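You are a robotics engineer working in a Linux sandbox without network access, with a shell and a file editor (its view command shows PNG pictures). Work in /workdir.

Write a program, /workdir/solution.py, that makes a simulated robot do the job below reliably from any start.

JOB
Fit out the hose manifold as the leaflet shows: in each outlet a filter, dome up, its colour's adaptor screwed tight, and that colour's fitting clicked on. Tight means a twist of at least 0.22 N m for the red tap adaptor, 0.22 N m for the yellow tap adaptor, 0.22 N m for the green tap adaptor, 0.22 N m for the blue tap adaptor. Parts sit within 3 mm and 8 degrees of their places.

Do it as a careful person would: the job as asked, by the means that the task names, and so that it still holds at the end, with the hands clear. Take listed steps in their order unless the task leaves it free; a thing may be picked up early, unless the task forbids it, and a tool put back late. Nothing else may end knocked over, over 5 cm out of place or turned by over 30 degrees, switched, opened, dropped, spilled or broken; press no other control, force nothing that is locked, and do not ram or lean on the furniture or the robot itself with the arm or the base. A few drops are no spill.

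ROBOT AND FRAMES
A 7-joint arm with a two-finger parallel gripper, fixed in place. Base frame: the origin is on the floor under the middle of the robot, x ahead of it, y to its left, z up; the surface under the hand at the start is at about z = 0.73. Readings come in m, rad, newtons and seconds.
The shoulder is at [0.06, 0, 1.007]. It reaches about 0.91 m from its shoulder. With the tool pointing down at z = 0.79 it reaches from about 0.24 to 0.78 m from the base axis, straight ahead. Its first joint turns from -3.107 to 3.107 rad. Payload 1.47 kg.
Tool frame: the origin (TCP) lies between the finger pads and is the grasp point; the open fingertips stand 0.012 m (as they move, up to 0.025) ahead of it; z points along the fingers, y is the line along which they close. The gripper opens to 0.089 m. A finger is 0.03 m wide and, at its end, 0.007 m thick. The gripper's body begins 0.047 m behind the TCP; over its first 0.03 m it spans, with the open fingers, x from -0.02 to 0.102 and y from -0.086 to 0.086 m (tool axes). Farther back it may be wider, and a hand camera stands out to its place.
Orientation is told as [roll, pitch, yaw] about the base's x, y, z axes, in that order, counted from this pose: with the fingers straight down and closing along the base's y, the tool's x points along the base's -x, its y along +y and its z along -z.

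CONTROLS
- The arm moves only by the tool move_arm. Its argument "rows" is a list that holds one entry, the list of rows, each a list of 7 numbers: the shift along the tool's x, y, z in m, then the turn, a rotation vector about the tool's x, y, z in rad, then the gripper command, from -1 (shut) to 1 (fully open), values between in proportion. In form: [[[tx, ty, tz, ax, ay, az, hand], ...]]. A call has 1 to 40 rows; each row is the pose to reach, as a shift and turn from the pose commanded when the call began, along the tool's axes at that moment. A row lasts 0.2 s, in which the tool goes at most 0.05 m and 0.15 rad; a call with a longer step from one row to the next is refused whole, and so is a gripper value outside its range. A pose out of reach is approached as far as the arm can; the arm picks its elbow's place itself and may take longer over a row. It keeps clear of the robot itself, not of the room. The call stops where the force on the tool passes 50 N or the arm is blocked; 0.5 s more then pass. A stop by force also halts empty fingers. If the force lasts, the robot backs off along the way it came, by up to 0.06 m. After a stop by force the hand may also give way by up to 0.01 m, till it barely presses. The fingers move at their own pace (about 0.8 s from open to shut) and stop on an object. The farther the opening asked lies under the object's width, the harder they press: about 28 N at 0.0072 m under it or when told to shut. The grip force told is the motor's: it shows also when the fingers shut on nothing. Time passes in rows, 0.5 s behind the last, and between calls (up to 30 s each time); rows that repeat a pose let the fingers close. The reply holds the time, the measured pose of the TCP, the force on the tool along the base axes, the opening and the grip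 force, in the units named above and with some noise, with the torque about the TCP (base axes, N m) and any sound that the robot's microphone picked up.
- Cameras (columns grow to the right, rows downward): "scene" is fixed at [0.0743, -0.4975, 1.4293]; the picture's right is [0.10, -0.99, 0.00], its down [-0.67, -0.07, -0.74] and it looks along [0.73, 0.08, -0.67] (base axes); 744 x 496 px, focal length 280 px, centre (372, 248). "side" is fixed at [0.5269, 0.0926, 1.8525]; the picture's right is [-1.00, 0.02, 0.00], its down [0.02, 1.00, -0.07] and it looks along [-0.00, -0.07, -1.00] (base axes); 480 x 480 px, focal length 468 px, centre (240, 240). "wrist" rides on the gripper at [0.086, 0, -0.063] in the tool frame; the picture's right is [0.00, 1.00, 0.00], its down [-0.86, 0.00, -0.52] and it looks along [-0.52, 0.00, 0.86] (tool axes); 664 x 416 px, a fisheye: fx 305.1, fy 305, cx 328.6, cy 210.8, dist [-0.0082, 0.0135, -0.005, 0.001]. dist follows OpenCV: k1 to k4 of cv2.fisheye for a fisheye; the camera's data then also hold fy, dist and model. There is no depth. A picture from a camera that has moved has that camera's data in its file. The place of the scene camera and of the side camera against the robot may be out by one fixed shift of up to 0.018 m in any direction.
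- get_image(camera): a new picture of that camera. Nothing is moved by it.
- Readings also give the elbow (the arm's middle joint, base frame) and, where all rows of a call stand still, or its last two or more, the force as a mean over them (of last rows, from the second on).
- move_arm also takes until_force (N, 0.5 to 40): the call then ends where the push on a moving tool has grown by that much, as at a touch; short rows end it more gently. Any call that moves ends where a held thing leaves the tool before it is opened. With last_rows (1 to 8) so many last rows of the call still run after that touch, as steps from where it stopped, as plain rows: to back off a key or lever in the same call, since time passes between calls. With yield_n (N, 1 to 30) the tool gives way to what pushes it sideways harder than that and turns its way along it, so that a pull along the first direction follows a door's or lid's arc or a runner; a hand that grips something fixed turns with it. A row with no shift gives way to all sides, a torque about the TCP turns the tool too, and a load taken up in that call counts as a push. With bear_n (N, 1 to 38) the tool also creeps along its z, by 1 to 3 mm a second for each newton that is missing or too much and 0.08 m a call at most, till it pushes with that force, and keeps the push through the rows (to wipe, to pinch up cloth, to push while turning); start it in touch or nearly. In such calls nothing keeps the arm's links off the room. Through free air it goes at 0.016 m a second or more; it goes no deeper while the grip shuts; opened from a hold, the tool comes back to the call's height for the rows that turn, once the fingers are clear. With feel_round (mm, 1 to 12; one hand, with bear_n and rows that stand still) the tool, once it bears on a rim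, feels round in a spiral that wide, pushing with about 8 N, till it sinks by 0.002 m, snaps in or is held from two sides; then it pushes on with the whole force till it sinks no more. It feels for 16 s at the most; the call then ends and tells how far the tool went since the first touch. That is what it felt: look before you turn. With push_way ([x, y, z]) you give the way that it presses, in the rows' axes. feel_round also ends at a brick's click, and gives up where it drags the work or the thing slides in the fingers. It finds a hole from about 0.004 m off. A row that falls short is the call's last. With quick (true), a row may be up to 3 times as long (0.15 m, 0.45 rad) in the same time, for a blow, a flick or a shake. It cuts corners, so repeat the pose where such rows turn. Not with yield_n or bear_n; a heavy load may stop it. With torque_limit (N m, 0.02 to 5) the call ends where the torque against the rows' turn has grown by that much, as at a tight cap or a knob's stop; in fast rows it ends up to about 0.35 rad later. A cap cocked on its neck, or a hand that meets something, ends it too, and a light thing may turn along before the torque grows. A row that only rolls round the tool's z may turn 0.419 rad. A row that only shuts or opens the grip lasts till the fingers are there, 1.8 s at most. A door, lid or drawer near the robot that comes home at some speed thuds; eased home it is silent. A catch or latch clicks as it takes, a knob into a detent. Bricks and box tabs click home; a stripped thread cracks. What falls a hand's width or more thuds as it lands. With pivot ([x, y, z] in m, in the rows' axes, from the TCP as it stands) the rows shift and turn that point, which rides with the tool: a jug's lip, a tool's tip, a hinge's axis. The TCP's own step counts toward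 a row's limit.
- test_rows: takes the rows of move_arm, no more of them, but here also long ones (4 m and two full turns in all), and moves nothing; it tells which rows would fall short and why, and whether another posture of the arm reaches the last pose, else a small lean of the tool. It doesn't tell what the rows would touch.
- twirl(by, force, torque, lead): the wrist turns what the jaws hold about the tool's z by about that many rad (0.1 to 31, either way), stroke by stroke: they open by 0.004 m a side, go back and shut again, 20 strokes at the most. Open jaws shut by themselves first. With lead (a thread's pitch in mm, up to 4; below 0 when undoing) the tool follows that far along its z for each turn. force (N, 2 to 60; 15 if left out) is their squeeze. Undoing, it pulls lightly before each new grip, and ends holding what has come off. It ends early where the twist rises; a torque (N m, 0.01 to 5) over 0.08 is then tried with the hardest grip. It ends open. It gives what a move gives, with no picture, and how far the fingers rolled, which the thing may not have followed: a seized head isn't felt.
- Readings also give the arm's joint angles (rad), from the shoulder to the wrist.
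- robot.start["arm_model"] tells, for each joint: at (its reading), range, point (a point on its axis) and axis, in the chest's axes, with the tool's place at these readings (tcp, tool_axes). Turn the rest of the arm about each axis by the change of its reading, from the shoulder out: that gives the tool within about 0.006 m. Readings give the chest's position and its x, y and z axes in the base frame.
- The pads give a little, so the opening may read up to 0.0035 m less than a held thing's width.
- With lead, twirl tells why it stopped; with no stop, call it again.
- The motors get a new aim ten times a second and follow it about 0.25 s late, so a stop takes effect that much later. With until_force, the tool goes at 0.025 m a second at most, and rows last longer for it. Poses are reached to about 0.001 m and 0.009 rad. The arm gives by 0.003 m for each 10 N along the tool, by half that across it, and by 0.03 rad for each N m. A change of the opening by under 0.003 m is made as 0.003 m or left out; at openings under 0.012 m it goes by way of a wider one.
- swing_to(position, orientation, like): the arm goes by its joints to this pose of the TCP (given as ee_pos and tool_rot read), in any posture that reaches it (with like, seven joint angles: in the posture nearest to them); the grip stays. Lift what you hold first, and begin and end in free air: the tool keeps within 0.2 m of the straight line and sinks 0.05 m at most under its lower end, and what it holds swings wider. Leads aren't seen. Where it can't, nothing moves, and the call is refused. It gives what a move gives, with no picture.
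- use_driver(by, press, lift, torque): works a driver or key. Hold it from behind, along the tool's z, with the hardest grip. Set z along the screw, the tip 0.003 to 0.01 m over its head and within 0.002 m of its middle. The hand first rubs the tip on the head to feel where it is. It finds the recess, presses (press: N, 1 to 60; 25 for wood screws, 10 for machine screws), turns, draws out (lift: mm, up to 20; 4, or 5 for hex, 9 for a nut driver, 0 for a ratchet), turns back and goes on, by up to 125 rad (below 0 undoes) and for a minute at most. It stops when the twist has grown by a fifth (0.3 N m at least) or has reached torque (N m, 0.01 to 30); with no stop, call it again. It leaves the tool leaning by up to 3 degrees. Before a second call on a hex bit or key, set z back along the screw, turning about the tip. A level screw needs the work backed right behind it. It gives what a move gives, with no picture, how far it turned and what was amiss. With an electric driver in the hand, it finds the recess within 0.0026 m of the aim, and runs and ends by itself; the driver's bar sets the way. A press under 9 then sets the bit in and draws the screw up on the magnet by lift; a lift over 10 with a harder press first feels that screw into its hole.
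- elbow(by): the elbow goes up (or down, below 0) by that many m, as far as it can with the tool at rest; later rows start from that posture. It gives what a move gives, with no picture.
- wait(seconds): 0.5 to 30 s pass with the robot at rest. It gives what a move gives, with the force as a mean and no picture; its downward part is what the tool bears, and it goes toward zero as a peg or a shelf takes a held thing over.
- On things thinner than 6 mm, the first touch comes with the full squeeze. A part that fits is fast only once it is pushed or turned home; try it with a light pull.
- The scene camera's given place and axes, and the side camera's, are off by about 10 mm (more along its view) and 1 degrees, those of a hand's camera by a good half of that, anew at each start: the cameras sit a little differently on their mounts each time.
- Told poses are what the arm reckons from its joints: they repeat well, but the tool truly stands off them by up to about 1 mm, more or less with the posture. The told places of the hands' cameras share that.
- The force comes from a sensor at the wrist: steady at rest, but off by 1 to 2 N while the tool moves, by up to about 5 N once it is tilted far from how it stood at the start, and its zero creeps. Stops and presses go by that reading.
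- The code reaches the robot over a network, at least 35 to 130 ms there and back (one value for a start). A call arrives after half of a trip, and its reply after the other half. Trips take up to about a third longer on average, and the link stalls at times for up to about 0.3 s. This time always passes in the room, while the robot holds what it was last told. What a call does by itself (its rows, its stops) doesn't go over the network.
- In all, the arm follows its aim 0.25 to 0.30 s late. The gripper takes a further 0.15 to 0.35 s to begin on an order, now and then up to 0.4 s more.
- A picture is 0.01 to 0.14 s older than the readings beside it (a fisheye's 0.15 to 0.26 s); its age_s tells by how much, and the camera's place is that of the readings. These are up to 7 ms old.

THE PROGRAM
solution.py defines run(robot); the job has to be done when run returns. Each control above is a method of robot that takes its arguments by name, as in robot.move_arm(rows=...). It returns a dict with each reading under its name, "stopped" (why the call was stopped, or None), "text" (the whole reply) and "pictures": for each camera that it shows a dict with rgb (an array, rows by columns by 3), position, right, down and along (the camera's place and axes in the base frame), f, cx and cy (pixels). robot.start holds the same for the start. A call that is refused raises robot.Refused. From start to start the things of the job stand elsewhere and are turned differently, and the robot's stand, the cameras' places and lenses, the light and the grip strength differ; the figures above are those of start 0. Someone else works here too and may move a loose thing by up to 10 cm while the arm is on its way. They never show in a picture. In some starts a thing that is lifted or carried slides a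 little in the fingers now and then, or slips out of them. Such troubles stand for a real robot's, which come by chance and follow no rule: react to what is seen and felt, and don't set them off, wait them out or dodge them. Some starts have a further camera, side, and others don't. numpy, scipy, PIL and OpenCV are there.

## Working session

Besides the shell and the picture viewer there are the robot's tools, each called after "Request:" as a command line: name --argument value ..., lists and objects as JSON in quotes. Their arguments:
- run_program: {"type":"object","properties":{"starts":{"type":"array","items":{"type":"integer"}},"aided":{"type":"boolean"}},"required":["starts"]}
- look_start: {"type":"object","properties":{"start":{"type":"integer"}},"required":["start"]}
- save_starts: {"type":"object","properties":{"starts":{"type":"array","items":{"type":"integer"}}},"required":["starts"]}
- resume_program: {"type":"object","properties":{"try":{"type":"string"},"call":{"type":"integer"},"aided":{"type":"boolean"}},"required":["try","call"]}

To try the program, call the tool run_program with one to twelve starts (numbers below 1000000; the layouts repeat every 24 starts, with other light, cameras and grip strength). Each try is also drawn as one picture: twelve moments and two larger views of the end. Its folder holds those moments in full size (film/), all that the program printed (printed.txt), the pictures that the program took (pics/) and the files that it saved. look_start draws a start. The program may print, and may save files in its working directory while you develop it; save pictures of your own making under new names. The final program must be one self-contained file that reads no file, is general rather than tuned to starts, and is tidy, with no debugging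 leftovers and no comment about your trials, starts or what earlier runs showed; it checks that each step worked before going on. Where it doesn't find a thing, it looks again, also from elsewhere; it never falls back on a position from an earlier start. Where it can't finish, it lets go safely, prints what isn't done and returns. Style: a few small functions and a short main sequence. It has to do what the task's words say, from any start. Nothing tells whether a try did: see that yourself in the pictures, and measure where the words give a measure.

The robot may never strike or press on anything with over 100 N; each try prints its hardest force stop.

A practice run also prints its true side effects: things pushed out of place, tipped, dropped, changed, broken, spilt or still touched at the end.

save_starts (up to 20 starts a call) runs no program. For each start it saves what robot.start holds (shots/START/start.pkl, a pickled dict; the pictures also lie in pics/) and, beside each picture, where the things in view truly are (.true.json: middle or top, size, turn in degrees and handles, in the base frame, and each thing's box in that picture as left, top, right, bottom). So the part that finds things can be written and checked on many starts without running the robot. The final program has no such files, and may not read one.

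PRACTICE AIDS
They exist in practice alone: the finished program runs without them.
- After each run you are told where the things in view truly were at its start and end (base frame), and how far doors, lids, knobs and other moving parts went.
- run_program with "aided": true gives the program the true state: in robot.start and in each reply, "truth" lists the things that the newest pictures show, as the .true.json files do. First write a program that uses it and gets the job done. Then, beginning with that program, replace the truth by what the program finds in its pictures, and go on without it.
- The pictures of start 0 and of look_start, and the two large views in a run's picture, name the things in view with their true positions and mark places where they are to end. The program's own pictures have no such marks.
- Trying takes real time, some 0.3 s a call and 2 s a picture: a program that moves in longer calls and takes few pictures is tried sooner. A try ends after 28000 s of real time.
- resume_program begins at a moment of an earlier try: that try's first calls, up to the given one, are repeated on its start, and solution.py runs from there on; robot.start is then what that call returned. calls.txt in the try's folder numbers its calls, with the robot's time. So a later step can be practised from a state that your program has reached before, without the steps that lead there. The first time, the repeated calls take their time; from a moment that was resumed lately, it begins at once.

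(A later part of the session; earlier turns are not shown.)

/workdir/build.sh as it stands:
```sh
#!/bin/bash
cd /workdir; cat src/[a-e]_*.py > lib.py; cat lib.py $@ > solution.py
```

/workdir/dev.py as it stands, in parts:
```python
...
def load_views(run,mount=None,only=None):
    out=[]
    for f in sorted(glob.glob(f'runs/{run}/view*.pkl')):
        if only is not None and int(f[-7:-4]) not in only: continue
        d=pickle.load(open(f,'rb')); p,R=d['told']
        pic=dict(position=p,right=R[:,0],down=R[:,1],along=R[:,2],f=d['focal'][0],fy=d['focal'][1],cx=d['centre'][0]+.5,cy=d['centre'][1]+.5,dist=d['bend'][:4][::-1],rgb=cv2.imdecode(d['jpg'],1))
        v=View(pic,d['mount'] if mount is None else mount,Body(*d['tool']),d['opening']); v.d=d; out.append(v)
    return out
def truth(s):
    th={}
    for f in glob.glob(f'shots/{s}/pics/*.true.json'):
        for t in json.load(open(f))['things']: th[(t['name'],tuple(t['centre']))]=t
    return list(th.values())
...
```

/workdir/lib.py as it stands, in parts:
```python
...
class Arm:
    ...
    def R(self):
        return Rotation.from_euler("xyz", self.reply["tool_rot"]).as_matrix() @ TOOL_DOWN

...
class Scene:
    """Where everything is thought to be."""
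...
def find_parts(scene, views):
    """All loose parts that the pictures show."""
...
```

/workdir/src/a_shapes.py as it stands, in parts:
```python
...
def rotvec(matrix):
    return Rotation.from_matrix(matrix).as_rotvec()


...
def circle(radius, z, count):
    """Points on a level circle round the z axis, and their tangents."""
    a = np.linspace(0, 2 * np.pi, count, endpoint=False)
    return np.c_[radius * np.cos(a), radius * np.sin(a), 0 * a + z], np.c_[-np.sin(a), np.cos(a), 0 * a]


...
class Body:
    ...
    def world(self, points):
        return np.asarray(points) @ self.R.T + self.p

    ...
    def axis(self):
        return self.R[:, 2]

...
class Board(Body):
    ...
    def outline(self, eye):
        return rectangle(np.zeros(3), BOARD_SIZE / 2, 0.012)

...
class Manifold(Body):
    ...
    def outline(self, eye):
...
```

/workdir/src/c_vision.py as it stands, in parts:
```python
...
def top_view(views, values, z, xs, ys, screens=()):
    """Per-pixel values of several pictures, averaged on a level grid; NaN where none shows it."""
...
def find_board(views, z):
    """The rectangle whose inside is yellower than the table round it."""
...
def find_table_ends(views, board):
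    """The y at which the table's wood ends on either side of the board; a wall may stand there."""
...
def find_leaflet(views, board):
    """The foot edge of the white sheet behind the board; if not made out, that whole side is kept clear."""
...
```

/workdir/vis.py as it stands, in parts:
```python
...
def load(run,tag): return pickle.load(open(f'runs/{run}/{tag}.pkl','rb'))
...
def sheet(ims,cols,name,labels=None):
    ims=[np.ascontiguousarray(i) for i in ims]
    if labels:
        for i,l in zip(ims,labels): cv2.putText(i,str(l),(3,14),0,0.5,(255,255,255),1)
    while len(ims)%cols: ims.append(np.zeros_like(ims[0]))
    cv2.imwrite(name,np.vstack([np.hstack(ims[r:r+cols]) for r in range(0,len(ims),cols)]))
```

```bash
cd /workdir && cat src/c_vision.py
```

```text
# ---------------------------------------------------------------- pictures

# hue from, hue to (degrees) and least saturation
HUES = {"red": (-25, 13, 0.36), "yellow": (35, 65, 0.66), "green": (80, 170, 0.22), "blue": (190, 255, 0.25)}


class View:
    """A picture of the hand camera. The mount (shift, turn) corrects its told place and is shared."""

    def __init__(self, picture, mount, tool, opening):
        self.mount, self.tool, self.opening = mount, tool, opening
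        self.told = Body(picture["position"], rot(rotvec(np.c_[picture["right"], picture["down"], picture["along"]])))
        self.focal = np.array([picture["f"], picture["fy"]])
        self.centre = np.array([picture["cx"], picture["cy"]]) - 0.5
        self.bend = np.r_[np.asarray(picture["dist"])[::-1], 1.0]
        self.rgb = picture["rgb"]
        self.size = np.array(self.rgb.shape[1::-1])

    @property
    def eye(self):
        return Body(self.told.world(self.mount[:3]), self.told.R @ rot(self.mount[3:]))

    def project(self, points):
        x = self.eye.local(points)
        off_axis = np.arctan2(np.hypot(x[..., 0], x[..., 1]), x[..., 2])[..., None]
        return unit(x[..., :2]) * off_axis * np.polyval(self.bend, off_axis ** 2) * self.focal + self.centre

    def rays(self, pixels):
        x = (pixels - self.centre) / self.focal
        off_axis = bent = np.linalg.norm(x, axis=-1, keepdims=True)
        for _ in range(3):
            off_axis = bent / np.polyval(self.bend, off_axis ** 2)
        return np.concatenate([unit(x) * np.sin(off_axis), np.cos(off_axis)], -1) @ self.eye.R.T

    def on_level(self, pixels, z):
        rays = self.rays(pixels)
        return self.eye.p + rays * (z - self.eye.p[2]) / np.minimum(rays[..., 2:], -1e-3)

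    def shows(self, points, margin=0.001):
        """Which points are inside the picture and not behind a finger."""
        pixels = self.project(points)
        seen = np.all((pixels > 6) & (pixels < self.size - [7, 40]), -1)
        seen &= np.linalg.norm((pixels - self.centre) / self.focal, axis=-1) < 1.0
        eye, tip, face = self.tool.local(self.eye.p), fingertip(self.opening), self.opening / 2
        way = self.tool.local(points) - eye + 1e-9
        for low, high in (([-0.015, face, tip - 0.02], [0.015, face + 0.008, tip]),
                          ([-0.015, face, tip - 0.05], [0.015, face + 0.016, tip - 0.015]),
                          ([-0.018, face, -0.1], [0.018, face + 0.045, tip - 0.043])):
            for mirror in (np.ones(3), np.array([1, -1, 1])):
                a, b = ((np.array(low) - margin) * mirror - eye) / way, ((np.array(high) + margin) * mirror - eye) / way
                seen &= np.minimum(a, b).max(-1) > np.minimum(np.maximum(a, b).min(-1), 0.97)
        return seen

    def hsv(self):
        hsv = cv2.cvtColor(cv2.GaussianBlur(self.rgb.astype(np.float32) / 255, (0, 0), 0.8), cv2.COLOR_RGB2HSV)
        hsv[..., 0] = (hsv[..., 0] + 60) % 360 - 60
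        return hsv

    def masks(self):
        """For each colour, and for grey and black, which pixels show it."""
        hue, saturation, value = cv2.split(self.hsv())
        masks = {colour: (hue > low) & (hue < high) & (saturation > least) & (value > 0.06)
                 for colour, (low, high, least) in HUES.items()}
        masks["grey"] = (saturation * value < 0.21 * value + 0.012) & ~masks["green"] & ~masks["blue"]
        return {colour: mask.astype(np.float32) for colour, mask in masks.items()}

    def free_of(self, screens):
        """The pixels that show none of these bodies."""
        mask = np.ones(self.rgb.shape[:2], np.float32)
        for hull in (hull for screen in screens for hull in screen.hulls()):
            cv2.fillConvexPoly(mask, cv2.convexHull(np.round(self.project(hull)).astype(np.int32)), 0)
        return mask

    def edges(self, pixels, normals, reach):
        """How far along each normal the best edge lies, and how strong it is."""
        image = cv2.GaussianBlur(self.rgb.astype(np.float32), (0, 0), 0.6)
        image = 1.6 * image - image.mean(2, keepdims=True)
        t = np.arange(-reach - 1, reach + 1.1, 0.5)
        lines = pixels[:, None] + normals[:, None] * t[:, None]
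        across = (normals[:, ::-1] * [-1, 1])[:, None]
        profiles = sum(sample(image, lines + k * across, cv2.INTER_CUBIC) for k in (-1, 0, 1)) / 3
        slope, t = np.linalg.norm(profiles[:, 2:] - profiles[:, :-2], axis=2), t[2:-2]
        before, here, after = slope[:, :-2], slope[:, 1:-1], slope[:, 2:]
        peaks = here * (here >= before) * (here >= after)
        best = np.arange(len(pixels)), np.argmax(peaks * np.exp(-0.75 * (t / reach) ** 2), 1)
        finer = (before - after)[best] / np.minimum((before - 2 * here + after)[best], -1e-6)
        return t[best[1]] + 0.25 * np.clip(finer, -2, 2), peaks[best]


def sample(image, pixels, method=cv2.INTER_LINEAR):
    """The image's values at a two-dimensional array of pixels."""
    return cv2.remap(image, pixels.astype(np.float32), None, method)


def blobs(mask, least):
    """Middles and areas of the mask's patches."""
    _, _, stats, middles = cv2.connectedComponentsWithStats(mask.astype(np.uint8))
    areas = stats[1:, cv2.CC_STAT_AREA]
    return middles[1:][areas >= least], areas[areas >= least]


def edge_terms(body, view, reach, screens):
    """Per outline point: how its pixel follows the body's pose, its edge's offset and strength."""
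    eye = view.eye.p
    points, tangents = body.outline(body.local(eye))
    points, tangents = body.world(points), tangents @ body.R.T
    seen = view.shows(points)
    for screen in screens:
        seen &= ~screen.hides(screen.local(points), screen.local(eye))
    if not seen.any():
        return np.zeros((0, 6)), np.zeros(0), np.zeros(0)
    points, tangents = points[seen], tangents[seen]
    pixels = view.project(points)
    normals = unit(view.project(points + 1e-5 * tangents) - pixels)[:, ::-1] * [-1, 1]
    slopes = np.stack([np.sum((view.project(points + 1e-5 * e) - pixels) * normals, 1) for e in np.eye(3)], 1) * 1e5
    return np.hstack([slopes, np.cross(points - body.p, slopes)]), *view.edges(pixels, normals, reach)


def refine(body, views, spread, axes=np.eye(3), reaches=(5, 3, 2, 2), screens=()):
    """Moves the body's outline onto the pictures' edges; tells what share of it then lies on one.

    The spread says how far the pose may be off, as shifts and turns along the given axes.
    """
    basis = np.kron(np.eye(2), axes) * spread
    moved = np.zeros(6)
    for reach in reaches:
        J, offsets, strengths = joined([edge_terms(body, view, reach, screens) for view in views])
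        if len(offsets) < 20:
            return 0.0
        J, change = J @ basis, np.zeros(6)
        for scale in (reach, reach / 2, reach / 4, reach / 5):
            weights = np.minimum(strengths / 15, 1) ** 2 / (1 + ((offsets - J @ change) / scale) ** 2) / scale
            change = np.linalg.solve(J.T * weights @ J + 8 * np.eye(6), J.T * weights @ offsets - 8 * moved)
        moved += change
        body.p, body.R = body.p + (basis @ change)[:3], rot((basis @ change)[3:]) @ body.R
    return np.mean((np.abs(offsets - J @ change) < 0.9) & (strengths > 3))


def top_view(views, values, z, xs, ys, screens=()):
    """Per-pixel values of several pictures, averaged on a level grid; NaN where none shows it."""
    points = grid(xs, ys, [z]).reshape(len(xs), len(ys), 3)
    total, weight = 0.0, 0.0
    for view in views:
        pixels = view.project(points)
        share = view.shows(points, 0.006) * sample(view.free_of(screens), pixels) * unit(view.eye.p - points)[..., 2] ** 8
        value = sample(values(view), pixels).reshape(*share.shape, -1)
        total, weight = total + share[..., None] * value, weight + share[..., None]
    return np.squeeze(total / np.where(weight > 0, weight, np.nan))


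# ---------------------------------------------------------------- finding the board and the manifold

def find_board(views, z):
    """The rectangle whose inside is yellower than the table round it."""
    cell = 0.005
    xs, ys = np.arange(0.2, 1.05, cell), np.arange(-0.75, 0.85, cell)
    hue = top_view(views, lambda view: view.hsv()[..., 0], z, xs, ys)
    hue = np.nan_to_num(np.clip(hue - np.nanmedian(hue), -7, 7)).astype(np.float32)
    offsets = np.arange(-90, 91) * cell
    best = None
    for yaw in np.radians(np.arange(0, 180, 1.5)):
        inset = Board(np.zeros(3), yawed(yaw)).inset(grid(offsets, offsets, [0])).reshape(len(offsets), -1)
        inner, outer = (inset > 0) & (inset < 0.03), (inset < 0) & (inset > -0.03)
        contrast = cv2.filter2D(hue, -1, inner / inner.sum() - outer / outer.sum(), borderType=cv2.BORDER_CONSTANT)
        _, score, _, (j, i) = cv2.minMaxLoc(contrast)
        if best is None or score > best[0]:
            best = score, Board([xs[i], ys[j], z], yawed(yaw))
    if best[0] < 2:
        return None
    refine(best[1], views, [0.01, 0.01, 1e-6, 1e-6, 1e-6, 0.02], reaches=(5, 3, 2))
    return best[1]


def find_table_ends(views, board):
    """The y at which the table's wood ends on either side of the board; a wall may stand there."""
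    ends = []
    for side in (-1, 1):
        ys = board.p[1] + side * (BOARD_SIZE[0] / 2 + np.arange(0.04, 0.3, 0.005))
        saturation = top_view(views, lambda view: view.hsv()[..., 1], TABLE_Z, board.p[0] + np.linspace(-0.15, 0.15, 31), ys)
        profile = np.median(np.nan_to_num(saturation), 0)
        ends.append(ys[np.argmax(np.r_[profile[:-1] < 0.75 * np.median(profile[:12]), True])])
    return ends


def find_leaflet(views, board):
    """The foot edge of the white sheet behind the board; if not made out, that whole side is kept clear."""
    xs = board.p[0] + BOARD_SIZE[1] / 2 + np.arange(-0.03, 0.13, 0.003)
    ys = board.p[1] + np.arange(-0.45, 0.45, 0.003)
    saturation, value = np.moveaxis(top_view(views, lambda view: view.hsv()[..., 1:], TABLE_Z, xs, ys), 2, 0)
    white = (saturation < 0.7 * np.nanpercentile(saturation, 80)) & (value > np.nanpercentile(value, 30))
    white &= (board.inset(grid(xs, ys, [TABLE_Z])) < -0.005).reshape(white.shape)
    white = cv2.morphologyEx(white.astype(np.uint8), cv2.MORPH_OPEN, np.ones((2, 9)))
    columns = np.flatnonzero(white.any(0))
    x, y = xs[white.argmax(0)[columns]], ys[columns]
    best = np.zeros(len(x), bool)
    for i in range(0, len(x) - 50, 3):
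        on_line = np.abs(x - x[i] - (y - y[i]) * (x[i + 50] - x[i]) / (y[i + 50] - y[i])) < 0.005
        best = max(best, on_line, key=np.sum)
    if best.sum() < 90:
        foot = [board.p[0] + BOARD_SIZE[1] / 2 + 0.03, board.p[1], TABLE_Z]
        return Leaflet(foot, rot([0, LEAFLET_LEAN, 0]), BOARD_SIZE[0])
    slope, offset = np.polyfit(y[best], x[best], 1)
    middle, width = (y[best].max() + y[best].min()) / 2, max(np.ptp(y[best]), 2 * LEAFLET_SIZE[1] - np.ptp(y[best]))
    return Leaflet([offset + slope * middle - 0.003, middle, TABLE_Z], yawed(-slope) @ rot([0, LEAFLET_LEAN, 0]), width)


def manifold_match(manifold, view, masks, shifts=np.zeros((1, 2))):
    """For each shift in pixels, how well the tags and the bar show their colours."""
    brass = np.maximum(masks["yellow"], (view.rgb.min(2) > 110) & (view.rgb[..., 0] > 215))
    patches = [(masks[c], grid(x + np.linspace(-0.014, 0.014, 5), TAG_Y + np.linspace(-0.007, 0.007, 4), [TAG_Z]))
               for c, x in OUTLET_X.items()]
    patches.append((brass, grid(np.add.outer([-0.07, 0, 0.07], [-0.01, 0, 0.01]).ravel(), [-0.013, 0, 0.013], [BAR_TOP])))
    score = 0.0
    for mask, points in patches:
        pixels = view.project(manifold.world(points))
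        score = score + sample(mask, pixels + shifts[:, None]).mean(1) / len(patches)
    return score


def find_manifold(views, z):
    """The best pose that a pair of patches gives, taken for two of the colour tags."""
    best = 0.55, None, None
    for view in views:
        masks = view.masks()
        spots = {c: view.on_level(blobs(masks[c], 15)[0], z + TAG_Z) for c in ("red", "green", "blue")}
        for first, second in (("red", "blue"), ("red", "green"), ("green", "blue")):
            apart = OUTLET_X[second] - OUTLET_X[first]
            for a, b in ((a, b) for a in spots[first] for b in spots[second]):
                if abs(np.linalg.norm(b - a) / apart - 1) < 0.12:
                    R = yawed(np.arctan2(*(b - a)[1::-1]))
                    manifold = Manifold((a + b) / 2 - R @ [OUTLET_X[first] + apart / 2, TAG_Y, TAG_Z], R)
                    score = manifold_match(manifold, view, masks)[0]
                    if score > best[0]:
                        best = score, manifold, view
    _, manifold, view = best
    if manifold is not None:
        refine(manifold, [view], [0.01, 0.01, 0.005, 0.03, 0.05, 0.05], manifold.R)
    return manifold


def sight_manifold(manifold, view):
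    """The manifold as this one picture shows it, up to some centimetres from its supposed place."""
    shifts = grid(np.arange(-44, 45, 2), np.arange(-44, 45, 2))
    score = manifold_match(manifold, view, view.masks(), shifts)
    middle = manifold.world(UP * TAG_Z)
    shift = shifts[score > score.max() - 0.02].mean(0)
    seen = Manifold(manifold.p + view.on_level(view.project(middle) + shift, middle[2]) - middle, manifold.R)
    seen.tops = manifold.tops
    share = refine(seen, [view], [0.01, 0.01, 0.01, 0.05, 0.05, 0.05], reaches=(9, 6, 4, 3, 2, 2))
    return seen if share > 0.55 else None


def solve_mount(sightings):
    """Sets the camera's mount so that the pictures agree on one manifold; gives that and the misfit."""
    marks = np.vstack([grid(list(OUTLET_X.values()), [0], [SEAT_Z, RIM_Z]),
                       grid(list(OUTLET_X.values()), [TAG_Y - 0.009, TAG_Y + 0.009], [TAG_Z])])
    pixels = [view.project(seen.world(marks)) for view, seen in sightings]
    shown = [view.shows(seen.world(marks)) for view, seen in sightings]
    mount, first = sightings[0][0].mount, sightings[0][1]

    def posed(x):
        return Manifold(first.p + x[6:9], rot(x[9:]) @ first.R)

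    def misfit(x):
        mount[:] = x[:6]
        points = posed(x).world(marks)
        errors = [(view.project(points) - seen)[used].ravel() for (view, _), seen, used in zip(sightings, pixels, shown)]
        return np.concatenate(errors + [x[:6] * 30])

    x = least_squares(misfit, np.r_[mount, np.zeros(6)], loss="soft_l1", f_scale=0.4, x_scale=1e-3).x
    return posed(x), np.sqrt(np.mean(misfit(x) ** 2))


# ---------------------------------------------------------------- finding the parts

def silhouette(part, view, corner, size):
    """A window of the picture as the part would fill it: 1 for its colour and 2 for grey."""
    window = np.zeros((size, size), np.uint8)
    level = (part.local(view.eye.p) - part.base)[2]
    ring = circle(1.0, 0.0, 16)[0]
    sections = sorted(part.kind.sections, key=lambda s: -max(s[0] - level, level - s[1]))
    points = np.array([[ring * s[2] + UP * s[0], ring * s[3] + UP * s[1]] for s in sections]).reshape(-1, 32, 3)
    for pixels, section in zip(view.project(part.world(points + part.base)) - corner, sections):
        cv2.fillConvexPoly(window, cv2.convexHull(np.round(pixels * 8).astype(np.int32)), 1 + section[4], shift=3)
    return window


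class Patch:
    """The colours that a picture shows round a place, to be matched with parts."""

    def __init__(self, view, colour, place, play, screens=()):
        self.view = view
        scale = view.focal[0] / np.linalg.norm(place - view.eye.p)
        self.size, self.play = int(0.08 * scale), int(play * scale)
        self.rim = np.ones((2 * max(1, round(0.0025 * scale)) + 1,) * 2, np.uint8)
        self.corner = np.round(view.project(place) - self.size / 2)
        span = np.arange(-self.play, self.size + self.play)
        pixels = self.corner + np.stack(np.meshgrid(span, span), -1)
        known = view.shows(view.eye.p + view.rays(pixels) * view.focal[0] / scale, 0.002)
        known = known * sample(view.free_of(screens), pixels)
        masks = view.masks()
        self.grey = sample(masks["grey"], pixels) * known
        self.colour = sample(masks[colour], pixels) * known
        self.known = known

    def match(self, part):
        """How well the part fits at its best shift (1 is perfect), and its middle's pixel then."""
        window = silhouette(part, self.view, self.corner, self.size)
        solid = np.minimum(window, 1)
        rim = (cv2.dilate(solid, self.rim) - solid).astype(np.float32)
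        own = (window == (2 if part.kind is FILTER else 1)).astype(np.float32)
        band = solid - own
        gain = cv2.matchTemplate(self.colour, own - band - rim, cv2.TM_CCORR)
        if band.any():
            gain += cv2.matchTemplate(self.grey, band, cv2.TM_CCORR)
        shown = cv2.matchTemplate(self.known, own + band, cv2.TM_CCORR)
        _, score, _, shift = cv2.minMaxLoc(gain / np.maximum(shown, 0.8 * solid.sum()))
        return score, self.view.project(part.p) + shift - self.play


def meeting_point(views, pixels, z):
    """Where the rays through these pixels meet, leaning to the level z where they say little."""
    A, b = 0.01 * np.outer(UP, UP), 0.01 * UP * z
    for view, pixel in zip(views, pixels):
        ray = view.rays(pixel)
        across = np.eye(3) - np.outer(ray, ray)
        A, b = A + across, b + across @ view.eye.p
    return np.linalg.solve(A, b)


def trial_axes():
    rings = [circle(np.sin(tilt), np.cos(tilt), count)[0] for tilt, count in
             ((0.0, 1), (0.45, 6), (0.95, 12), (np.pi / 2, 20), (2.05, 14), (np.pi, 1))]
    return np.vstack(rings)


def recognise(views, colour, place, floor, screens):
    """The part of that colour near the place, with how well it matches the pictures."""
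    patches = [Patch(view, colour, place, 0.015, screens) for view in views]
    kinds = [FILTER] if colour == "grey" else [ADAPTOR, FITTING[colour]]
    trials = []
    for part in (Part(kind, colour, place, axis) for kind in kinds for axis in trial_axes()):
        scores, pixels = zip(*(patch.match(part) for patch in patches))
        trials.append((np.mean(scores), part, pixels))
    trials.sort(key=lambda trial: -trial[0])
    chosen = []
    for _, part, pixels in trials[:25]:
        if len(chosen) < 4 and not any(c.kind is part.kind and c.axis @ part.axis > 0.8 for c in chosen):
            chosen.append(part.at(meeting_point(views, pixels, floor + part.depth(part.axis)), part.axis))
    results = []
    for part in chosen + [c.at(c.p, -c.axis) for c in chosen[:1]]:
        share = refine(part, views, [0.005, 0.005, 0.005, 0.25, 0.25, 0.25], reaches=(4, 3, 2, 2))
        match = np.mean([Patch(view, colour, part.p, 0.002, screens).match(part)[0] for view in views])
        results.append((0.75 * match + 0.25 * share, part))
    return max(results, key=lambda result: result[0])


def colour_spots(views, xs, ys, z, screens):
    """Colour and place of each patch on the table that could be a part."""
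    names = (*COLOURS, "grey")
    maps = top_view(views, lambda view: np.dstack([*map(view.masks().get, names)]), z, xs, ys, screens)
    cell = xs[1] - xs[0]
    spots = []
    for k, colour in enumerate(names):
        mask = (maps[..., k] > 0.4).astype(np.uint8)
        for (j, i), area in zip(*blobs(cv2.morphologyEx(mask, cv2.MORPH_CLOSE, np.ones((4, 4))), 1.3e-4 / cell ** 2)):
            if area * cell ** 2 < 0.005:
                spots.append((colour, np.array([xs[0] + i * cell, ys[0] + j * cell, z])))
    return spots
```

```bash
cd /workdir && cat src/d_plan.py src/e_job.py dev.py dev_hook.py exp3.py t1.py
```

```text
# ---------------------------------------------------------------- planning

HOVER = 0.05
Grasp = namedtuple("Grasp", "p R way q opening")
Landing = namedtuple("Landing", "part R q")


class Scene:
    """Where everything is thought to be."""

    def __init__(self, board, manifold, leaflet, ends):
        self.board, self.manifold, self.leaflet, self.ends = board, manifold, leaflet, ends
        self.parts = []
        self.reserved = []

    def floor(self, points):
        return self.board.p[2] - BOARD_SIZE[2] * (self.board.inset(points) < 0)

    def ground_distance(self, points):
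        return np.minimum(points[..., 2] - self.board.p[2] + BOARD_SIZE[2], self.board.distance(points))

    def clearance(self, points, radii, skip=None):
        """The room, up to 0.03, that each set of spheres has beyond a small safety margin."""
        radii = np.broadcast_to(radii, points.shape[:-1])
        y = points[..., 1]
        room = np.min([self.ground_distance(points) - 0.002, self.leaflet.distance(points) - 0.006,
                       y - self.ends[0] - 0.02, self.ends[1] - y - 0.02], 0) - radii
        for body in [self.manifold, *self.reserved, *(part for part in self.parts if part is not skip)]:
            extent = 0.06 if isinstance(body, Part) else 0.22
            near = np.linalg.norm(points - body.p, axis=-1) < extent + radii
            room[near] = np.minimum(room[near], body.distance(points[near]) - radii[near] - 0.003)
        return np.minimum(room.min(-1), 0.03)

    def hand_room(self, p, R, opening, skip=None, load=None):
        spheres = hand_spheres(opening) if load is None else np.vstack([hand_spheres(opening), load])
        return self.clearance(spheres[:, :3] @ R.swapaxes(-1, -2) + p[..., None, :], spheres[:, 3], skip)

    def spots(self, part):
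        """Level, free places within easy reach where the part could be put down."""
        points = grid(self.board.p[0] + np.arange(-0.24, 0.1, 0.04), self.board.p[1] + np.arange(-0.36, 0.37, 0.04), [0])
        points[:, 2] = self.floor(points)
        free = np.abs(self.board.inset(points)) > 0.035
        free &= np.abs(np.hypot(points[:, 0], points[:, 1]) - 0.54) < 0.16
        for body in [self.manifold, *self.reserved, *(other for other in self.parts if other is not part)]:
            free &= body.distance(points + 0.015 * UP) > 0.06
        return points[free]


def workable(scene, model, p, R, way, opening, skip=None):
    """For hand poses that are approached along `way`: postures, and a cost that is infinite if they won't do."""
    room = np.min([scene.hand_room(p + back * way, R, opening, skip) for back in (0, 0.02, HOVER)], 0)
    q, cost = np.zeros((len(p), 7)), np.full(len(p), np.inf)
    free = np.flatnonzero(room > 0)
    if len(free):
        low, there = model.solve(p[free], R[free])
        q[free], above = model.solve((p + HOVER * way)[free], R[free])
        good = there & above & (np.abs(q[free] - low).max(1) < 0.6) & (scene.clearance(*model.arm_spheres(low), skip) > 0)
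        strain = np.maximum(0, 0.9 - low[:, 3]) + 0.3 * np.maximum(0, np.abs(low[:, 6]) - 2.3) + np.maximum(0, -1.1 - low[:, 5])
        cost[free] = np.where(good, strain + 60 * np.maximum(0, 0.005 - room[free]), np.inf)
    return q, cost


def grip_width(kind):
    return 2 * kind.grip[2]


def pad_overlap(kind, slant, spots):
    """How well a pad holds with the part's base at these spots (x, z from the fingertip) and this slant."""
    along = np.array([np.sin(slant), -np.cos(slant)])
    line = spots[:, None] + np.outer(np.linspace(*kind.grip[:2], 12), along)
    inside = -outside_by(np.abs(line - [0, -PAD_LENGTH / 2]) - [PAD_HALF_WIDTH, PAD_LENGTH / 2 - 0.0015])
    length = (inside > 0).mean(1) * (kind.grip[1] - kind.grip[0])
    quality = np.minimum(length / min(0.016, kind.grip[1] - kind.grip[0]), 1) + np.clip(inside.max(1) / 0.008, 0, 1)
    lowest = np.min((grid([-PAD_HALF_WIDTH, PAD_HALF_WIDTH], [0, -PAD_LENGTH]) - spots[:, None]) @ along, 1)
    return quality * (lowest > (0.004 if abs(slant) < 1.3 or kind is FILTER else -1))


def side_grasps(scene, model, part):
    """Grasps across the part, cheapest first. The slant is the angle from its axis to the hand's back."""
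    kind, opening = part.kind, grip_width(part.kind) + (0.018 if part.kind is FILTER else 0.013)
    upper = unit(UP - part.axis * part.axis[2] + 1e-6 * part.R[:, 0])
    across = rot(np.outer(np.radians(np.arange(0, 360, 10)), part.axis)) @ np.cross(upper, part.axis)
    across = across[np.abs(across[:, 2]) < 0.55]
    tips = grid([-PAD_HALF_WIDTH, PAD_HALF_WIDTH], np.array([-1, 1]) * (opening / 2 + 0.007), [fingertip(opening - 0.008)])
    found = []
    for slant in np.radians(np.r_[-165:-70:15, -70:71:5, 75:166:15]):
        along = np.array([np.sin(slant), 0, -np.cos(slant)])
        grips = grid(np.linspace(-0.014, 0.014, 15), [0], np.linspace(-0.02, 0.006, 14))
        bases = grips - along * np.mean(kind.grip[:2])
        quality = pad_overlap(kind, slant, bases[:, ::2]) - 10 * np.abs(grips[:, 0])
        middles = bases + along * kind.length / 2 + UP * fingertip(grip_width(kind))
        for y in across:
            R = np.c_[part.axis, y, np.cross(part.axis, y)] @ np.array([along, [0, 1, 0], np.cross(along, [0, 1, 0])])
            if R[2, 2] < -0.3:
                p = part.p - middles @ R.T
                score = quality * (scene.ground_distance(p[:, None] + tips @ R.T).min(1) > 0.003)
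                if score.max() > 0.9:
                    found.append((p[score.argmax()], R, 2 - score.max() + 1.5 * abs(y[2]) + 0.5 * (1 + R[2, 2]), slant))
    if not found:
        return []
    p, R, cost, slants = map(np.array, zip(*found))
    way = unit(UP - R[:, :, 1] * R[:, 2:, 1] - 0.6 * R[:, :, 2])
    q, strain = workable(scene, model, p, R, way, opening, part)
    return [(cost[i] + strain[i], slants[i], Grasp(p[i], R[i], way[i], q[i], opening))
            for i in np.argsort(cost + strain) if np.isfinite(strain[i])]


def top_grasp(scene, model, part, heading):
    """A grasp straight down an upright part, as is needed to fit it, or None."""
    if part.axis[2] < np.cos(0.15):
        return None
    opening = grip_width(part.kind) + 0.02
    headings = heading + np.radians(np.arange(-180, 180, 15))
    R = tool_axes(headings)
    p = np.tile(part.world(part.base) + UP * (TIP_HEIGHT[part.kind.name] + fingertip(grip_width(part.kind))), (len(R), 1))
    q, cost = workable(scene, model, p, R, UP, opening, part)
    best = np.argmin(cost + 0.1 * np.abs(headings - heading))
    return Grasp(p[best], R[best], UP, q[best], opening) if np.isfinite(cost[best]) else None


def can_stand_up(scene, model, part, spots, headings):
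    """Whether the part could be stood up if it lay at these spots with its foot toward these headings."""
    cost = 0.0
    for lean, height in ((0.96, 0.03), (-0.61, 0.036)):
        R = tool_axes(headings, lean)
        cost = cost + workable(scene, model, spots + UP * height, R, UP, 0.05, part)[1]
    return cost


def best_landing(scene, model, part, grasp, tilt):
    """The best way to put the part down from this grasp with its axis that far from upright."""
    hand = Body(grasp.p, grasp.R)
    middle, along = hand.local(part.p), part.axis @ grasp.R
    slant = np.arctan2(along[0], -along[2])
    spots = scene.spots(part)
    index, headings = grid(np.arange(len(spots)), np.radians(np.arange(-180, 180, 30))).T
    spots = spots[index.astype(int)]
    R = tool_axes(headings, slant - np.sign(slant) * tilt)
    axes = R @ along
    places = spots + UP * (part.depth(axes[0]) if len(axes) else 0)
    p = places - R @ middle
    cost = 1.5 * np.linalg.norm(spots - part.p, axis=1) + 1.5 * np.linalg.norm(spots - scene.manifold.p, axis=1)
    cost += 0.1 * np.linalg.norm(rotvec(R @ grasp.R.T), axis=1) if len(R) else 0
    free = np.flatnonzero(scene.hand_room(p, R, grasp.opening, part) > 0)
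    order = free[np.argsort(cost[free])]
    for batch in np.split(order, range(150, len(order), 150)) if len(order) else []:
        q, strain = workable(scene, model, p[batch], R[batch], UP, grasp.opening + 0.008, part)
        if tilt > 1.3 and part.kind is not FILTER:
            strain += can_stand_up(scene, model, part, spots[batch], np.arctan2(-axes[batch, 1], -axes[batch, 0]))
        best = np.argmin(cost[batch] + strain)
        if np.isfinite(strain[best]):
            i = batch[best]
            return Landing(part.at(places[i], axes[i]), R[i], q[best])
    return None


def plan_move(scene, model, part):
    """A grasp and a landing that leave the part upright in easy reach, or else lying ready for that."""
    options = side_grasps(scene, model, part)
    tilts = (0.0, 0.35, 0.7, 2.1) if part.kind is FILTER else (0.0, np.pi / 2)
    for worst in (1.6, np.inf):
        for tilt in tilts:
            tried = set()
            for cost, slant, grasp in options:
                lean = slant - np.sign(slant) * tilt
                if cost < worst and -0.65 < lean < 1.15 and slant not in tried and len(tried) < 6:
                    tried.add(slant)
                    landing = best_landing(scene, model, part, grasp, tilt)
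                    if landing is not None:
                        return grasp, landing
    raise Trouble(f"no way to take the {part}")


def plan_slide(scene):
    """The nearest pose with all outlets over the board, and the parts that are in the way there."""
    manifold = scene.manifold
    yaw = np.arctan2(manifold.R[1, 0], manifold.R[0, 0])
    moves = grid(np.linspace(-0.04, 0.16, 21), np.linspace(-0.14, 0.14, 15), np.radians(np.linspace(-90, 90, 25)))

    def placed(moves, points):
        return points @ yawed(yaw + moves[:, 2]).swapaxes(1, 2) + (manifold.p + moves * [1, 1, 0])[:, None]

    outlets = placed(moves, grid([OUTLET_X["red"], OUTLET_X["blue"]], [0], [0]))
    inset, reach = scene.board.inset(outlets).min(1), np.linalg.norm(outlets[..., :2], axis=2).max(1)
    cost = np.linalg.norm(moves * [1, 1, 0.12], axis=1) + 2 * np.maximum(0, 0.04 - inset) + 2 * np.maximum(0, reach - 0.66)
    moves, cost = (value[(inset > 0.015) & (reach < 0.72)] for value in (moves, cost))
    places = np.array([part.p for part in scene.parts]).reshape(-1, 3)
    radii = np.array([0.014 if part.kind is FILTER else 0.03 for part in scene.parts])
    room = np.ones((len(moves), len(places)))
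    for share in np.linspace(0, 1, 9):
        offsets = (places - (manifold.p + share * moves * [1, 1, 0])[:, None]) @ yawed(yaw + share * moves[:, 2])
        gap = outside_by(np.abs(offsets[..., :2]) - PLATE_SIZE[:2] / 2) - radii
        allowed = np.minimum(gap - 0.002, 0.008) if share == 0 else allowed
        room = np.minimum(room, gap - allowed)
    best = np.argmin(cost + np.sum(room < 0, 1) + np.sum(np.maximum(0, 0.025 + radii * 0 - gap), 1))
    target = Manifold([*(manifold.p[:2] + moves[best, :2]), scene.board.p[2]], yawed(yaw + moves[best, 2]))
    return target, [part for part, left in zip(scene.parts, room[best]) if left < 0]


# ---------------------------------------------------------------- looking

def steepest(views, place):
    """The two pictures that show the place most nearly from above."""
    around = place + circle(0.025, 0.0, 6)[0]
    return sorted(views, key=lambda view: -view.shows(around).mean() * unit(view.eye.p - place)[2])[:2]


def find_parts(scene, views):
    """All loose parts that the pictures show."""
    screens = [scene.manifold, scene.leaflet]
    xs, ys = np.arange(0.24, 0.98, 0.003), np.arange(scene.ends[0] + 0.01, scene.ends[1], 0.003)
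    found = []
    for colour, place in colour_spots(views, xs, ys, scene.board.p[2] + 0.01, screens):
        found.append(recognise(steepest(views, place), colour, place, scene.floor(place), screens))
    parts = []
    for score, part in sorted(found, key=lambda item: -item[0]):
        resting = abs(part.p[2] - part.depth(part.axis) - scene.floor(part.p)) < 0.016
        if score > 0.55 and resting and all(np.linalg.norm(part.p - other.p) > 0.02 for other in parts):
            part.score = score
            parts.append(part)
    return parts


from lib import *
import pickle,glob,json,time,re
from vis import sheet
np.set_printoptions(precision=4, suppress=True, linewidth=160)
def load_views(run,mount=None,only=None):
    out=[]
    for f in sorted(glob.glob(f'runs/{run}/view*.pkl')):
        if only is not None and int(f[-7:-4]) not in only: continue
        d=pickle.load(open(f,'rb')); p,R=d['told']
        pic=dict(position=p,right=R[:,0],down=R[:,1],along=R[:,2],f=d['focal'][0],fy=d['focal'][1],cx=d['centre'][0]+.5,cy=d['centre'][1]+.5,dist=d['bend'][:4][::-1],rgb=cv2.imdecode(d['jpg'],1))
        v=View(pic,d['mount'] if mount is None else mount,Body(*d['tool']),d['opening']); v.d=d; out.append(v)
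    return out
def truth(s):
    th={}
    for f in glob.glob(f'shots/{s}/pics/*.true.json'):
        for t in json.load(open(f))['things']: th[(t['name'],tuple(t['centre']))]=t
    return list(th.values())
def draw(v,bodies=(),k=2,g=1.4,crop=None):
    im=cv2.resize(np.clip(v.rgb[...,::-1]*g,0,255).astype('uint8'),None,fx=k,fy=k,interpolation=cv2.INTER_CUBIC)
    for b in bodies:
        P=b.world(b.outline(b.local(v.eye.p))[0]); P=P[v.shows(P)]
        for u in v.project(P): cv2.circle(im,tuple(np.round((u+.5)*k-.5).astype(int)),1 if k>1.6 else 0,(255,0,255),-1)
    if crop is not None:
        c=(v.project(crop[0])+.5)*k; im=cv2.getRectSubPix(im,(crop[1],crop[1]),(float(c[0]),float(c[1])))
    return im


# ---- dev only
import pickle as _pk, time as _time
np.set_printoptions(precision=4, suppress=True, linewidth=160)
_look = Arm.look
_count = [0]
def _logged_look(self):
    v = _look(self)
    _pk.dump(dict(told=(v.told.p, v.told.R), tool=(v.tool.p, v.tool.R), opening=v.opening, mount=v.mount.copy(), q=self.q,
                  jpg=cv2.imencode('.png', v.rgb)[1], focal=v.focal, centre=v.centre, bend=v.bend, t=self.reply['t'], truth=self.reply.get('truth')), open(f'view{_count[0]:03d}.pkl', 'wb'))
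    v.index = _count[0]
    _count[0] += 1
    return v
Arm.look = _logged_look
def run(robot):
    arm=Arm(robot); views=[]
    def goto(p,R):
        q,ok=arm.model.solve(p,R)
        if not ok[0]: return False
        arm.swing(q[0]); return True
    for h in (-0.5,0.5):
        R=tool_axes(h,0.6)
        if goto([0.52,0.05+0.2*h,1.17]-R@CAMERA_AT,R): views.append(arm.look())
    m=find_manifold(views,0.742); b=find_board(views,0.742)
    h=np.arctan2(*(-m.R[1::-1,1])); S=[]
    for dh,lean,roll in [(0,0.4,0),(0,0,0),(1.57,0.2,0.2),(2.4,0.45,0.2),(3.14,0.6,0),(-2.4,0.45,-0.2),(-1.57,0.2,-0.2)]:
        R=tool_axes(h+dh,lean,roll); look=R@[-np.sin(CAMERA_TILT),0,np.cos(CAMERA_TILT)]
        if goto(m.world([0,-0.015,0.04])-0.22*look-R@CAMERA_AT,R):
            v=arm.look(); s=sight_manifold(m,v)
            if s: S.append((v,s))
    m,e=solve_mount(S)
    for dy in (-0.33,-0.11,0.11,0.33):
        R=tool_axes(0,0.62)
        if goto(b.p+[0.03,dy,0.35]-R@CAMERA_AT,R): arm.look()
    _pk.dump((arm.mount,m.p,m.R,b.p),open('cal.pkl','wb'))
from dev import *
S=[1,3,5,6,7,11,12,13,14,20,21,22]; ims=[]
for s in S:
    txt=open(f'runs/005_start{s}/printed.txt').read(); nums=[float(x) for x in re.findall(r'-?\d+\.\d*',txt[txt.index('mount'):])]
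    mount=np.array(nums[:6])/1000; m=Manifold(nums[7:10],rot(nums[10:13]))
    V=load_views(f'005_start{s}',mount)[:4]
    t=time.time(); b=find_board(V,0.742); l=find_leaflet(V,b)
    tb=[x for x in truth(s) if 'board' in x['name']]
    print(s,b.p,np.degrees(rotvec(b.R)[2]).round(1),tb[0]['centre'] if tb else '', 'leaf',l.p,round(l.width,3),round(time.time()-t,1))
    xs,ys=np.arange(1.15,0.15,-0.003),np.arange(0.85,-0.85,-0.003)
    im=np.nan_to_num(np.dstack([top_view(V,lambda v:v.rgb[...,c].astype('float32'),0.73,xs,ys) for c in (2,1,0)])*1.4).clip(0,255).astype('uint8')
    px=lambda P:(int((0.85-P[1])/.003),int((1.15-P[0])/.003))
    for P in b.world(b.outline(0)[0]): cv2.circle(im,px(P),1,(255,0,255),-1)
    cv2.line(im,px(l.world([0,l.width/2,0])),px(l.world([0,-l.width/2,0])),(0,0,255),1)
    for k in (0.1,0.2,0.3): y=b.p[1]-0.4-k; cv2.line(im,px([0.9,y]),px([0.3,y]),(0,255,0),1)
    ims.append(im)
sheet(ims,3,'v/a.png',S)
```

View /workdir/start0/pics/000_scene.png

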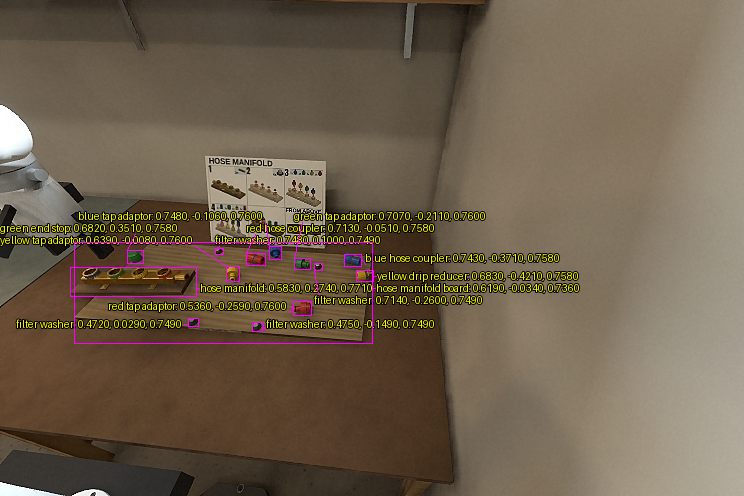

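```bash
cd /workdir && cat vis.py && ./build.sh && cat > t2.py <<'EOF'
from dev import *
import sys
S=[int(a) for a in sys.argv[1:]] or [6,11,12,13,14,20]; ims=[]
def scene_of(s):
    mount,mp,mR,bp=pickle.load(open(f'runs/006_start{s}/cal.pkl','rb'))
    A=load_views(f'006_start{s}',mount); V=A[-4:]
    m=Manifold(mp,mR); b=find_board(A[:2]+V,0.742); l=find_leaflet(V,b); e=find_table_ends(A[:2]+V,b)
    return Scene(b,m,l,e),V
if __name__=='__main__':
  for s in S:
    t=time.time(); sc,V=scene_of(s); b,l,e=sc.board,sc.leaflet,sc.ends
    print(s,b.p,np.degrees(rotvec(b.R)[2]).round(1),'leaf',l.p,round(l.size[1],3),np.degrees(np.arctan2(l.R[1,0],l.R[0,0])).round(1),np.round(e,3),round(time.time()-t,1))
    t=time.time(); P=find_parts(sc,V); print('  parts',len(P),round(time.time()-t,1))
    T=truth(s)
    for p in P:
        tt=min(T,key=lambda x:np.linalg.norm(np.array(x['centre'])-p.p))
        print('   ',f'{str(p):16s}',round(p.score,2),p.p,p.axis.round(2),'|',tt['name'],((p.p-tt['centre'])*1000).round(1))
    xs,ys=np.arange(1.05,0.25,-0.002),np.arange(0.8,-0.8,-0.002)
    im=np.nan_to_num(np.dstack([top_view(V,lambda v:v.rgb[...,c].astype('float32'),0.745,xs,ys) for c in (2,1,0)])*1.4).clip(0,255).astype('uint8')
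    px=lambda P:(int((0.8-P[1])/.002),int((1.05-P[0])/.002))
    for Q in b.world(b.outline(0)[0]): cv2.circle(im,px(Q),1,(255,0,255),-1)
    cv2.line(im,px(l.world([0,l.size[1]/2,0])),px(l.world([0,-l.size[1]/2,0])),(0,0,255),1)
    for y in e: cv2.line(im,px([0.9,y]),px([0.3,y]),(0,255,0),1)
    for p in P: cv2.circle(im,px(p.p),18,(255,255,255),1); cv2.line(im,px(p.p),px(p.p+0.04*p.axis),(0,255,255),1)
    ims.append(im)
  sheet(ims,2,'v/a.png',S)
EOF
python3 t2.py
```

```text
import cv2,numpy as np,pickle
def load(run,tag): return pickle.load(open(f'runs/{run}/{tag}.pkl','rb'))
def bgr(pic,g=1.4): return np.clip(pic['rgb'][...,::-1]*g,0,255).astype('uint8')
def sheet(ims,cols,name,labels=None):
    ims=[np.ascontiguousarray(i) for i in ims]
    if labels:
        for i,l in zip(ims,labels): cv2.putText(i,str(l),(3,14),0,0.5,(255,255,255),1)
    while len(ims)%cols: ims.append(np.zeros_like(ims[0]))
    cv2.imwrite(name,np.vstack([np.hstack(ims[r:r+cols]) for r in range(0,len(ims),cols)]))
6 [0.593  0.1999 0.742 ] 89.7 leaf [0.802  0.2524 0.73  ] 0.423 -5.9 [-0.395  0.865] 1.6
  parts 10 13.5
    green end stop   0.95 [0.7246 0.5488 0.753 ] [ 0.04  0.01 -1.  ] | green end stop [ 1.6  0.8 -5. ]
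    red adaptor      0.9 [ 0.8081 -0.2001  0.7487] [-0.41 -0.91 -0.01] | red tap adaptor [ 0.1 -1.1  0.7]
    green adaptor    0.9 [ 0.7276 -0.0261  0.7596] [-0.36  0.93  0.02] | green tap adaptor [ 0.6  0.9 -0.4]
    blue adaptor     0.85 [0.6855 0.166  0.7599] [-0.2  -0.98  0.  ] | blue tap adaptor [ 0.5 -1.  -0.1]
    yellow adaptor   0.83 [0.7033 0.3185 0.7595] [-0.47  0.88 -0.02] | yellow tap adaptor [ 0.3  0.5 -0.5]
    filter           0.83 [0.715  0.2574 0.7494] [0.08 0.02 1.  ] | filter washer [1.  0.4 0.4]
    red coupler      0.82 [0.558  0.4432 0.7569] [-0.02  1.   -0.07] | red hose coupler [ 0.   0.2 -1.1]
    filter           0.81 [ 0.71   -0.0895  0.7502] [ 0.08 -0.01  1.  ] | filter washer [ 1.  -0.5  1.2]
    filter           0.79 [0.565  0.5129 0.7468] [-0.09  0.16  0.98] | filter washer [-0.   0.9 -2.2]
    filter           0.79 [ 0.6427 -0.122   0.7486] [ 0.04 -0.13  0.99] | filter washer [ 1.7 -1.  -0.4]
11 [ 0.6305 -0.0684  0.742 ] 91.1 leaf [ 0.8248 -0.0654  0.73  ] 0.42 1.5 [-0.698  0.567] 1.5
  parts 10 11.2
    green end stop   0.97 [0.6171 0.2662 0.7549] [-0.02  0.01 -1.  ] | green end stop [-0.9  0.2 -3.1]
    green adaptor    0.88 [ 0.5805 -0.3713  0.7607] [-0.66 -0.75 -0.01] | green tap adaptor [-0.5 -0.3  0.7]
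    yellow adaptor   0.87 [0.5667 0.1613 0.7617] [-1.   -0.1   0.02] | yellow tap adaptor [-1.3  0.3  1.7]
    red adaptor      0.86 [ 0.6754 -0.1553  0.7613] [-0.9  -0.43 -0.01] | red tap adaptor [-0.6 -0.3  1.3]
    blue coupler     0.83 [ 0.5539 -0.2858  0.759 ] [ 0.96  0.26 -0.07] | blue hose coupler [-0.1  0.2  1. ]
    blue adaptor     0.81 [ 0.7454 -0.0221  0.7615] [-0.97 -0.24 -0.02] | blue tap adaptor [-0.6 -0.1  1.5]
    red coupler      0.79 [0.7154 0.2001 0.7584] [ 0.96  0.29 -0.03] | red hose coupler [-0.6  0.1  0.4]
    filter           0.61 [ 0.644  -0.4167  0.7483] [ 0.99  0.11 -0.07] | filter washer [-2.  -0.7 -0.7]
    filter           0.59 [0.711  0.0635 0.7452] [-0.91  0.37  0.17] | filter washer [-4.   1.5 -3.8]
    filter           0.59 [0.6846 0.2586 0.7488] [ 1.   -0.08  0.02] | filter washer [-1.4  0.6 -0.2]
12 [ 0.6242 -0.066   0.742 ] 88.5 leaf [ 0.8156 -0.051   0.73  ] 0.426 -1.1 [-0.696  0.569] 1.4
  parts 12 12.3
    green end stop   0.92 [0.6639 0.3072 0.7538] [ 0.05  0.03 -1.  ] | green end stop [ 1.9  1.2 -4.2]
    green adaptor    0.87 [0.7399 0.0181 0.7585] [-0.44 -0.9  -0.05] | green tap adaptor [ 0.9 -0.9 -1.5]
    yellow adaptor   0.86 [0.7641 0.1543 0.7594] [ 0.85 -0.53 -0.  ] | yellow tap adaptor [ 1.1 -0.7 -0.6]
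    blue adaptor     0.84 [ 0.6534 -0.1095  0.7595] [ 0.95  0.32 -0.01] | blue tap adaptor [ 0.4  0.5 -0.5]
    red adaptor      0.83 [ 0.7279 -0.2099  0.7593] [-0.58 -0.82 -0.01] | red tap adaptor [ 0.9 -0.9 -0.7]
    blue coupler     0.81 [ 0.6293 -0.3087  0.7574] [-0.99 -0.08 -0.08] | blue hose coupler [ 0.3  1.3 -0.6]
    red coupler      0.78 [0.6616 0.0568 0.7562] [ 0.96  0.27 -0.03] | red hose coupler [-0.4  0.8 -1.8]
    yellow adaptor   0.77 [ 0.509  -0.2821  0.7467] [-0.5  -0.68 -0.53] | yellow drip reducer [-17.   -0.1 -11.3]
    filter           0.71 [0.6674 0.228  0.7425] [ 0.78 -0.38 -0.51] | filter washer [ 4.4 -1.  -6.5]
    filter           0.67 [ 0.7448 -0.1097  0.7424] [0.55 0.84 0.01] | filter washer [ 1.8  0.3 -6.6]
    filter           0.67 [ 0.5797 -0.294   0.7447] [-0.58 -0.33  0.74] | filter washer [-2.3 -0.  -4.3]
    filter           0.56 [ 0.7854 -0.3505  0.7429] [ 0.83 -0.29  0.47] | filter washer [-1.6 -1.5 -1.1]
13 [ 0.5748 -0.0081  0.742 ] 91.1 leaf [0.8101 0.0579 0.73  ] 0.42 -3.6 [-0.598  0.662] 1.4
  parts 11 14.2
    green end stop   0.85 [0.566  0.0894 0.7531] [ 0.01  0.02 -1.  ] | green end stop [-3.  -1.6 -4.9]
    green adaptor    0.84 [ 0.7055 -0.2473  0.7602] [ 0.97 -0.24 -0.03] | green tap adaptor [0.5 0.7 0.2]
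    red adaptor      0.79 [ 0.6572 -0.1372  0.7628] [-0.79 -0.62 -0.02] | red tap adaptor [-0.8 -0.2  2.8]
    blue adaptor     0.77 [0.515  0.1994 0.7615] [-0.82 -0.57  0.04] | blue tap adaptor [ 0.  -3.6  1.5]
    filter           0.73 [0.6274 0.2453 0.7424] [ 0.84 -0.06 -0.55] | filter washer [ 3.4 -2.7 -6.6]
    red coupler      0.72 [0.6668 0.3415 0.756 ] [ 0.71 -0.71 -0.01] | red hose coupler [-0.2 -1.5 -2. ]
    yellow adaptor   0.71 [0.4887 0.0444 0.7616] [-0.82 -0.58  0.02] | yellow tap adaptor [-0.3 -2.6  1.6]
    yellow reducer   0.7 [ 0.6422 -0.3068  0.7559] [-0.68 -0.74 -0.01] | yellow drip reducer [ 3.2 -1.8 -2.1]
    filter           0.69 [0.6522 0.0065 0.7426] [ 0.81 -0.34 -0.48] | filter washer [ 2.2 -2.5 -6.4]
    blue adaptor     0.69 [ 0.7666 -0.3369  0.7557] [-0.81  0.01  0.59] | blue hose coupler [6.6 1.1 3.7]
    filter           0.67 [0.7249 0.0463 0.7456] [ 0.55 -0.64 -0.54] | filter washer [-0.1 -3.7 -3.4]
14 [ 0.6193 -0.0189  0.742 ] 91.3 leaf [ 0.8274 -0.0234  0.73  ] 0.423 1.9 [-0.649  0.616] 2.1
  parts 11 12.0
    red adaptor      0.86 [ 0.8365 -0.259   0.7477] [ 0.01  0.88 -0.47] | red tap adaptor [-0.5 -3.   0.7]
    green adaptor    0.86 [ 0.7615 -0.2037  0.7605] [ 0.87 -0.5  -0.01] | green tap adaptor [ 1.5 -2.7  0.5]
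    blue adaptor     0.85 [0.5364 0.2162 0.7606] [ 0.43  0.9  -0.  ] | blue tap adaptor [0.4 1.2 0.6]
    yellow adaptor   0.85 [0.7262 0.2725 0.7603] [0.96 0.29 0.02] | yellow tap adaptor [ 2.2 -1.5  0.3]
    green end stop   0.8 [0.5837 0.0973 0.7558] [ 0.04  0.01 -1.  ] | green end stop [ 3.7  0.3 -2.2]
    red coupler      0.79 [0.6938 0.0776 0.7576] [ 0.57  0.82 -0.  ] | red hose coupler [ 1.8 -1.4 -0.4]
    blue coupler     0.71 [ 0.572  -0.2619  0.754 ] [-0.8   0.6   0.03] | blue hose coupler [-1.   1.1 -4. ]
    filter           0.71 [0.666  0.3442 0.7458] [ 0.78 -0.3  -0.55] | filter washer [ 6.  -2.8 -3.2]
    filter           0.71 [ 0.6979 -0.1674  0.7416] [ 0.87 -0.05 -0.49] | filter washer [ 4.9 -2.4 -7.4]
    filter           0.71 [ 0.7465 -0.0438  0.7429] [ 0.73  0.44 -0.52] | filter washer [ 3.5  0.2 -6.1]
    yellow reducer   0.65 [ 0.5737 -0.3438  0.7601] [-0.75  0.66  0.07] | yellow drip reducer [-1.3  0.2  2.1]
20 [0.633  0.0684 0.742 ] 89.5 leaf [ 0.8246 -0.0006  0.73  ] 0.42 1.6 [-0.597  0.668] 1.6
  parts 11 12.9
    green end stop   0.89 [0.8309 0.3419 0.7464] [ 1.    0.04 -0.02] | green end stop [-0.1  1.9  0.4]
    red adaptor      0.88 [ 0.6508 -0.2684  0.7597] [ 0.65 -0.76  0.01] | red tap adaptor [ 1.8 -0.4 -0.3]
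    yellow adaptor   0.88 [0.7622 0.1579 0.7601] [ 0.23 -0.97 -0.01] | yellow tap adaptor [-0.8  0.9  0.1]
    green adaptor    0.87 [ 0.7678 -0.2933  0.7591] [ 0.98 -0.18  0.01] | green tap adaptor [ 1.8 -0.3 -0.9]
    blue adaptor     0.86 [ 0.6645 -0.0412  0.7607] [-0.89 -0.46  0.03] | blue tap adaptor [-0.5 -0.2  0.7]
    blue coupler     0.82 [ 0.7282 -0.0915  0.7575] [-0.09  0.99 -0.05] | blue hose coupler [-0.8  0.5 -0.5]
    red coupler      0.81 [0.549  0.2898 0.7541] [-0.26  0.96 -0.09] | red hose coupler [-2.  -2.2 -3.9]
    yellow reducer   0.79 [ 0.6512 -0.1252  0.7576] [ 0.86 -0.51  0.02] | yellow drip reducer [ 0.2 -0.2 -0.4]
    filter           0.76 [0.6129 0.2827 0.7414] [-0.84  0.   -0.55] | filter washer [-5.1  0.7 -7.6]
    filter           0.73 [0.6348 0.3422 0.7481] [ 0.67 -0.43  0.6 ] | filter washer [ 2.8 -1.8 -0.9]
    filter           0.63 [ 0.6545 -0.1987  0.7422] [ 0.79  0.34 -0.52] | filter washer [ 4.5  1.3 -6.8]
```

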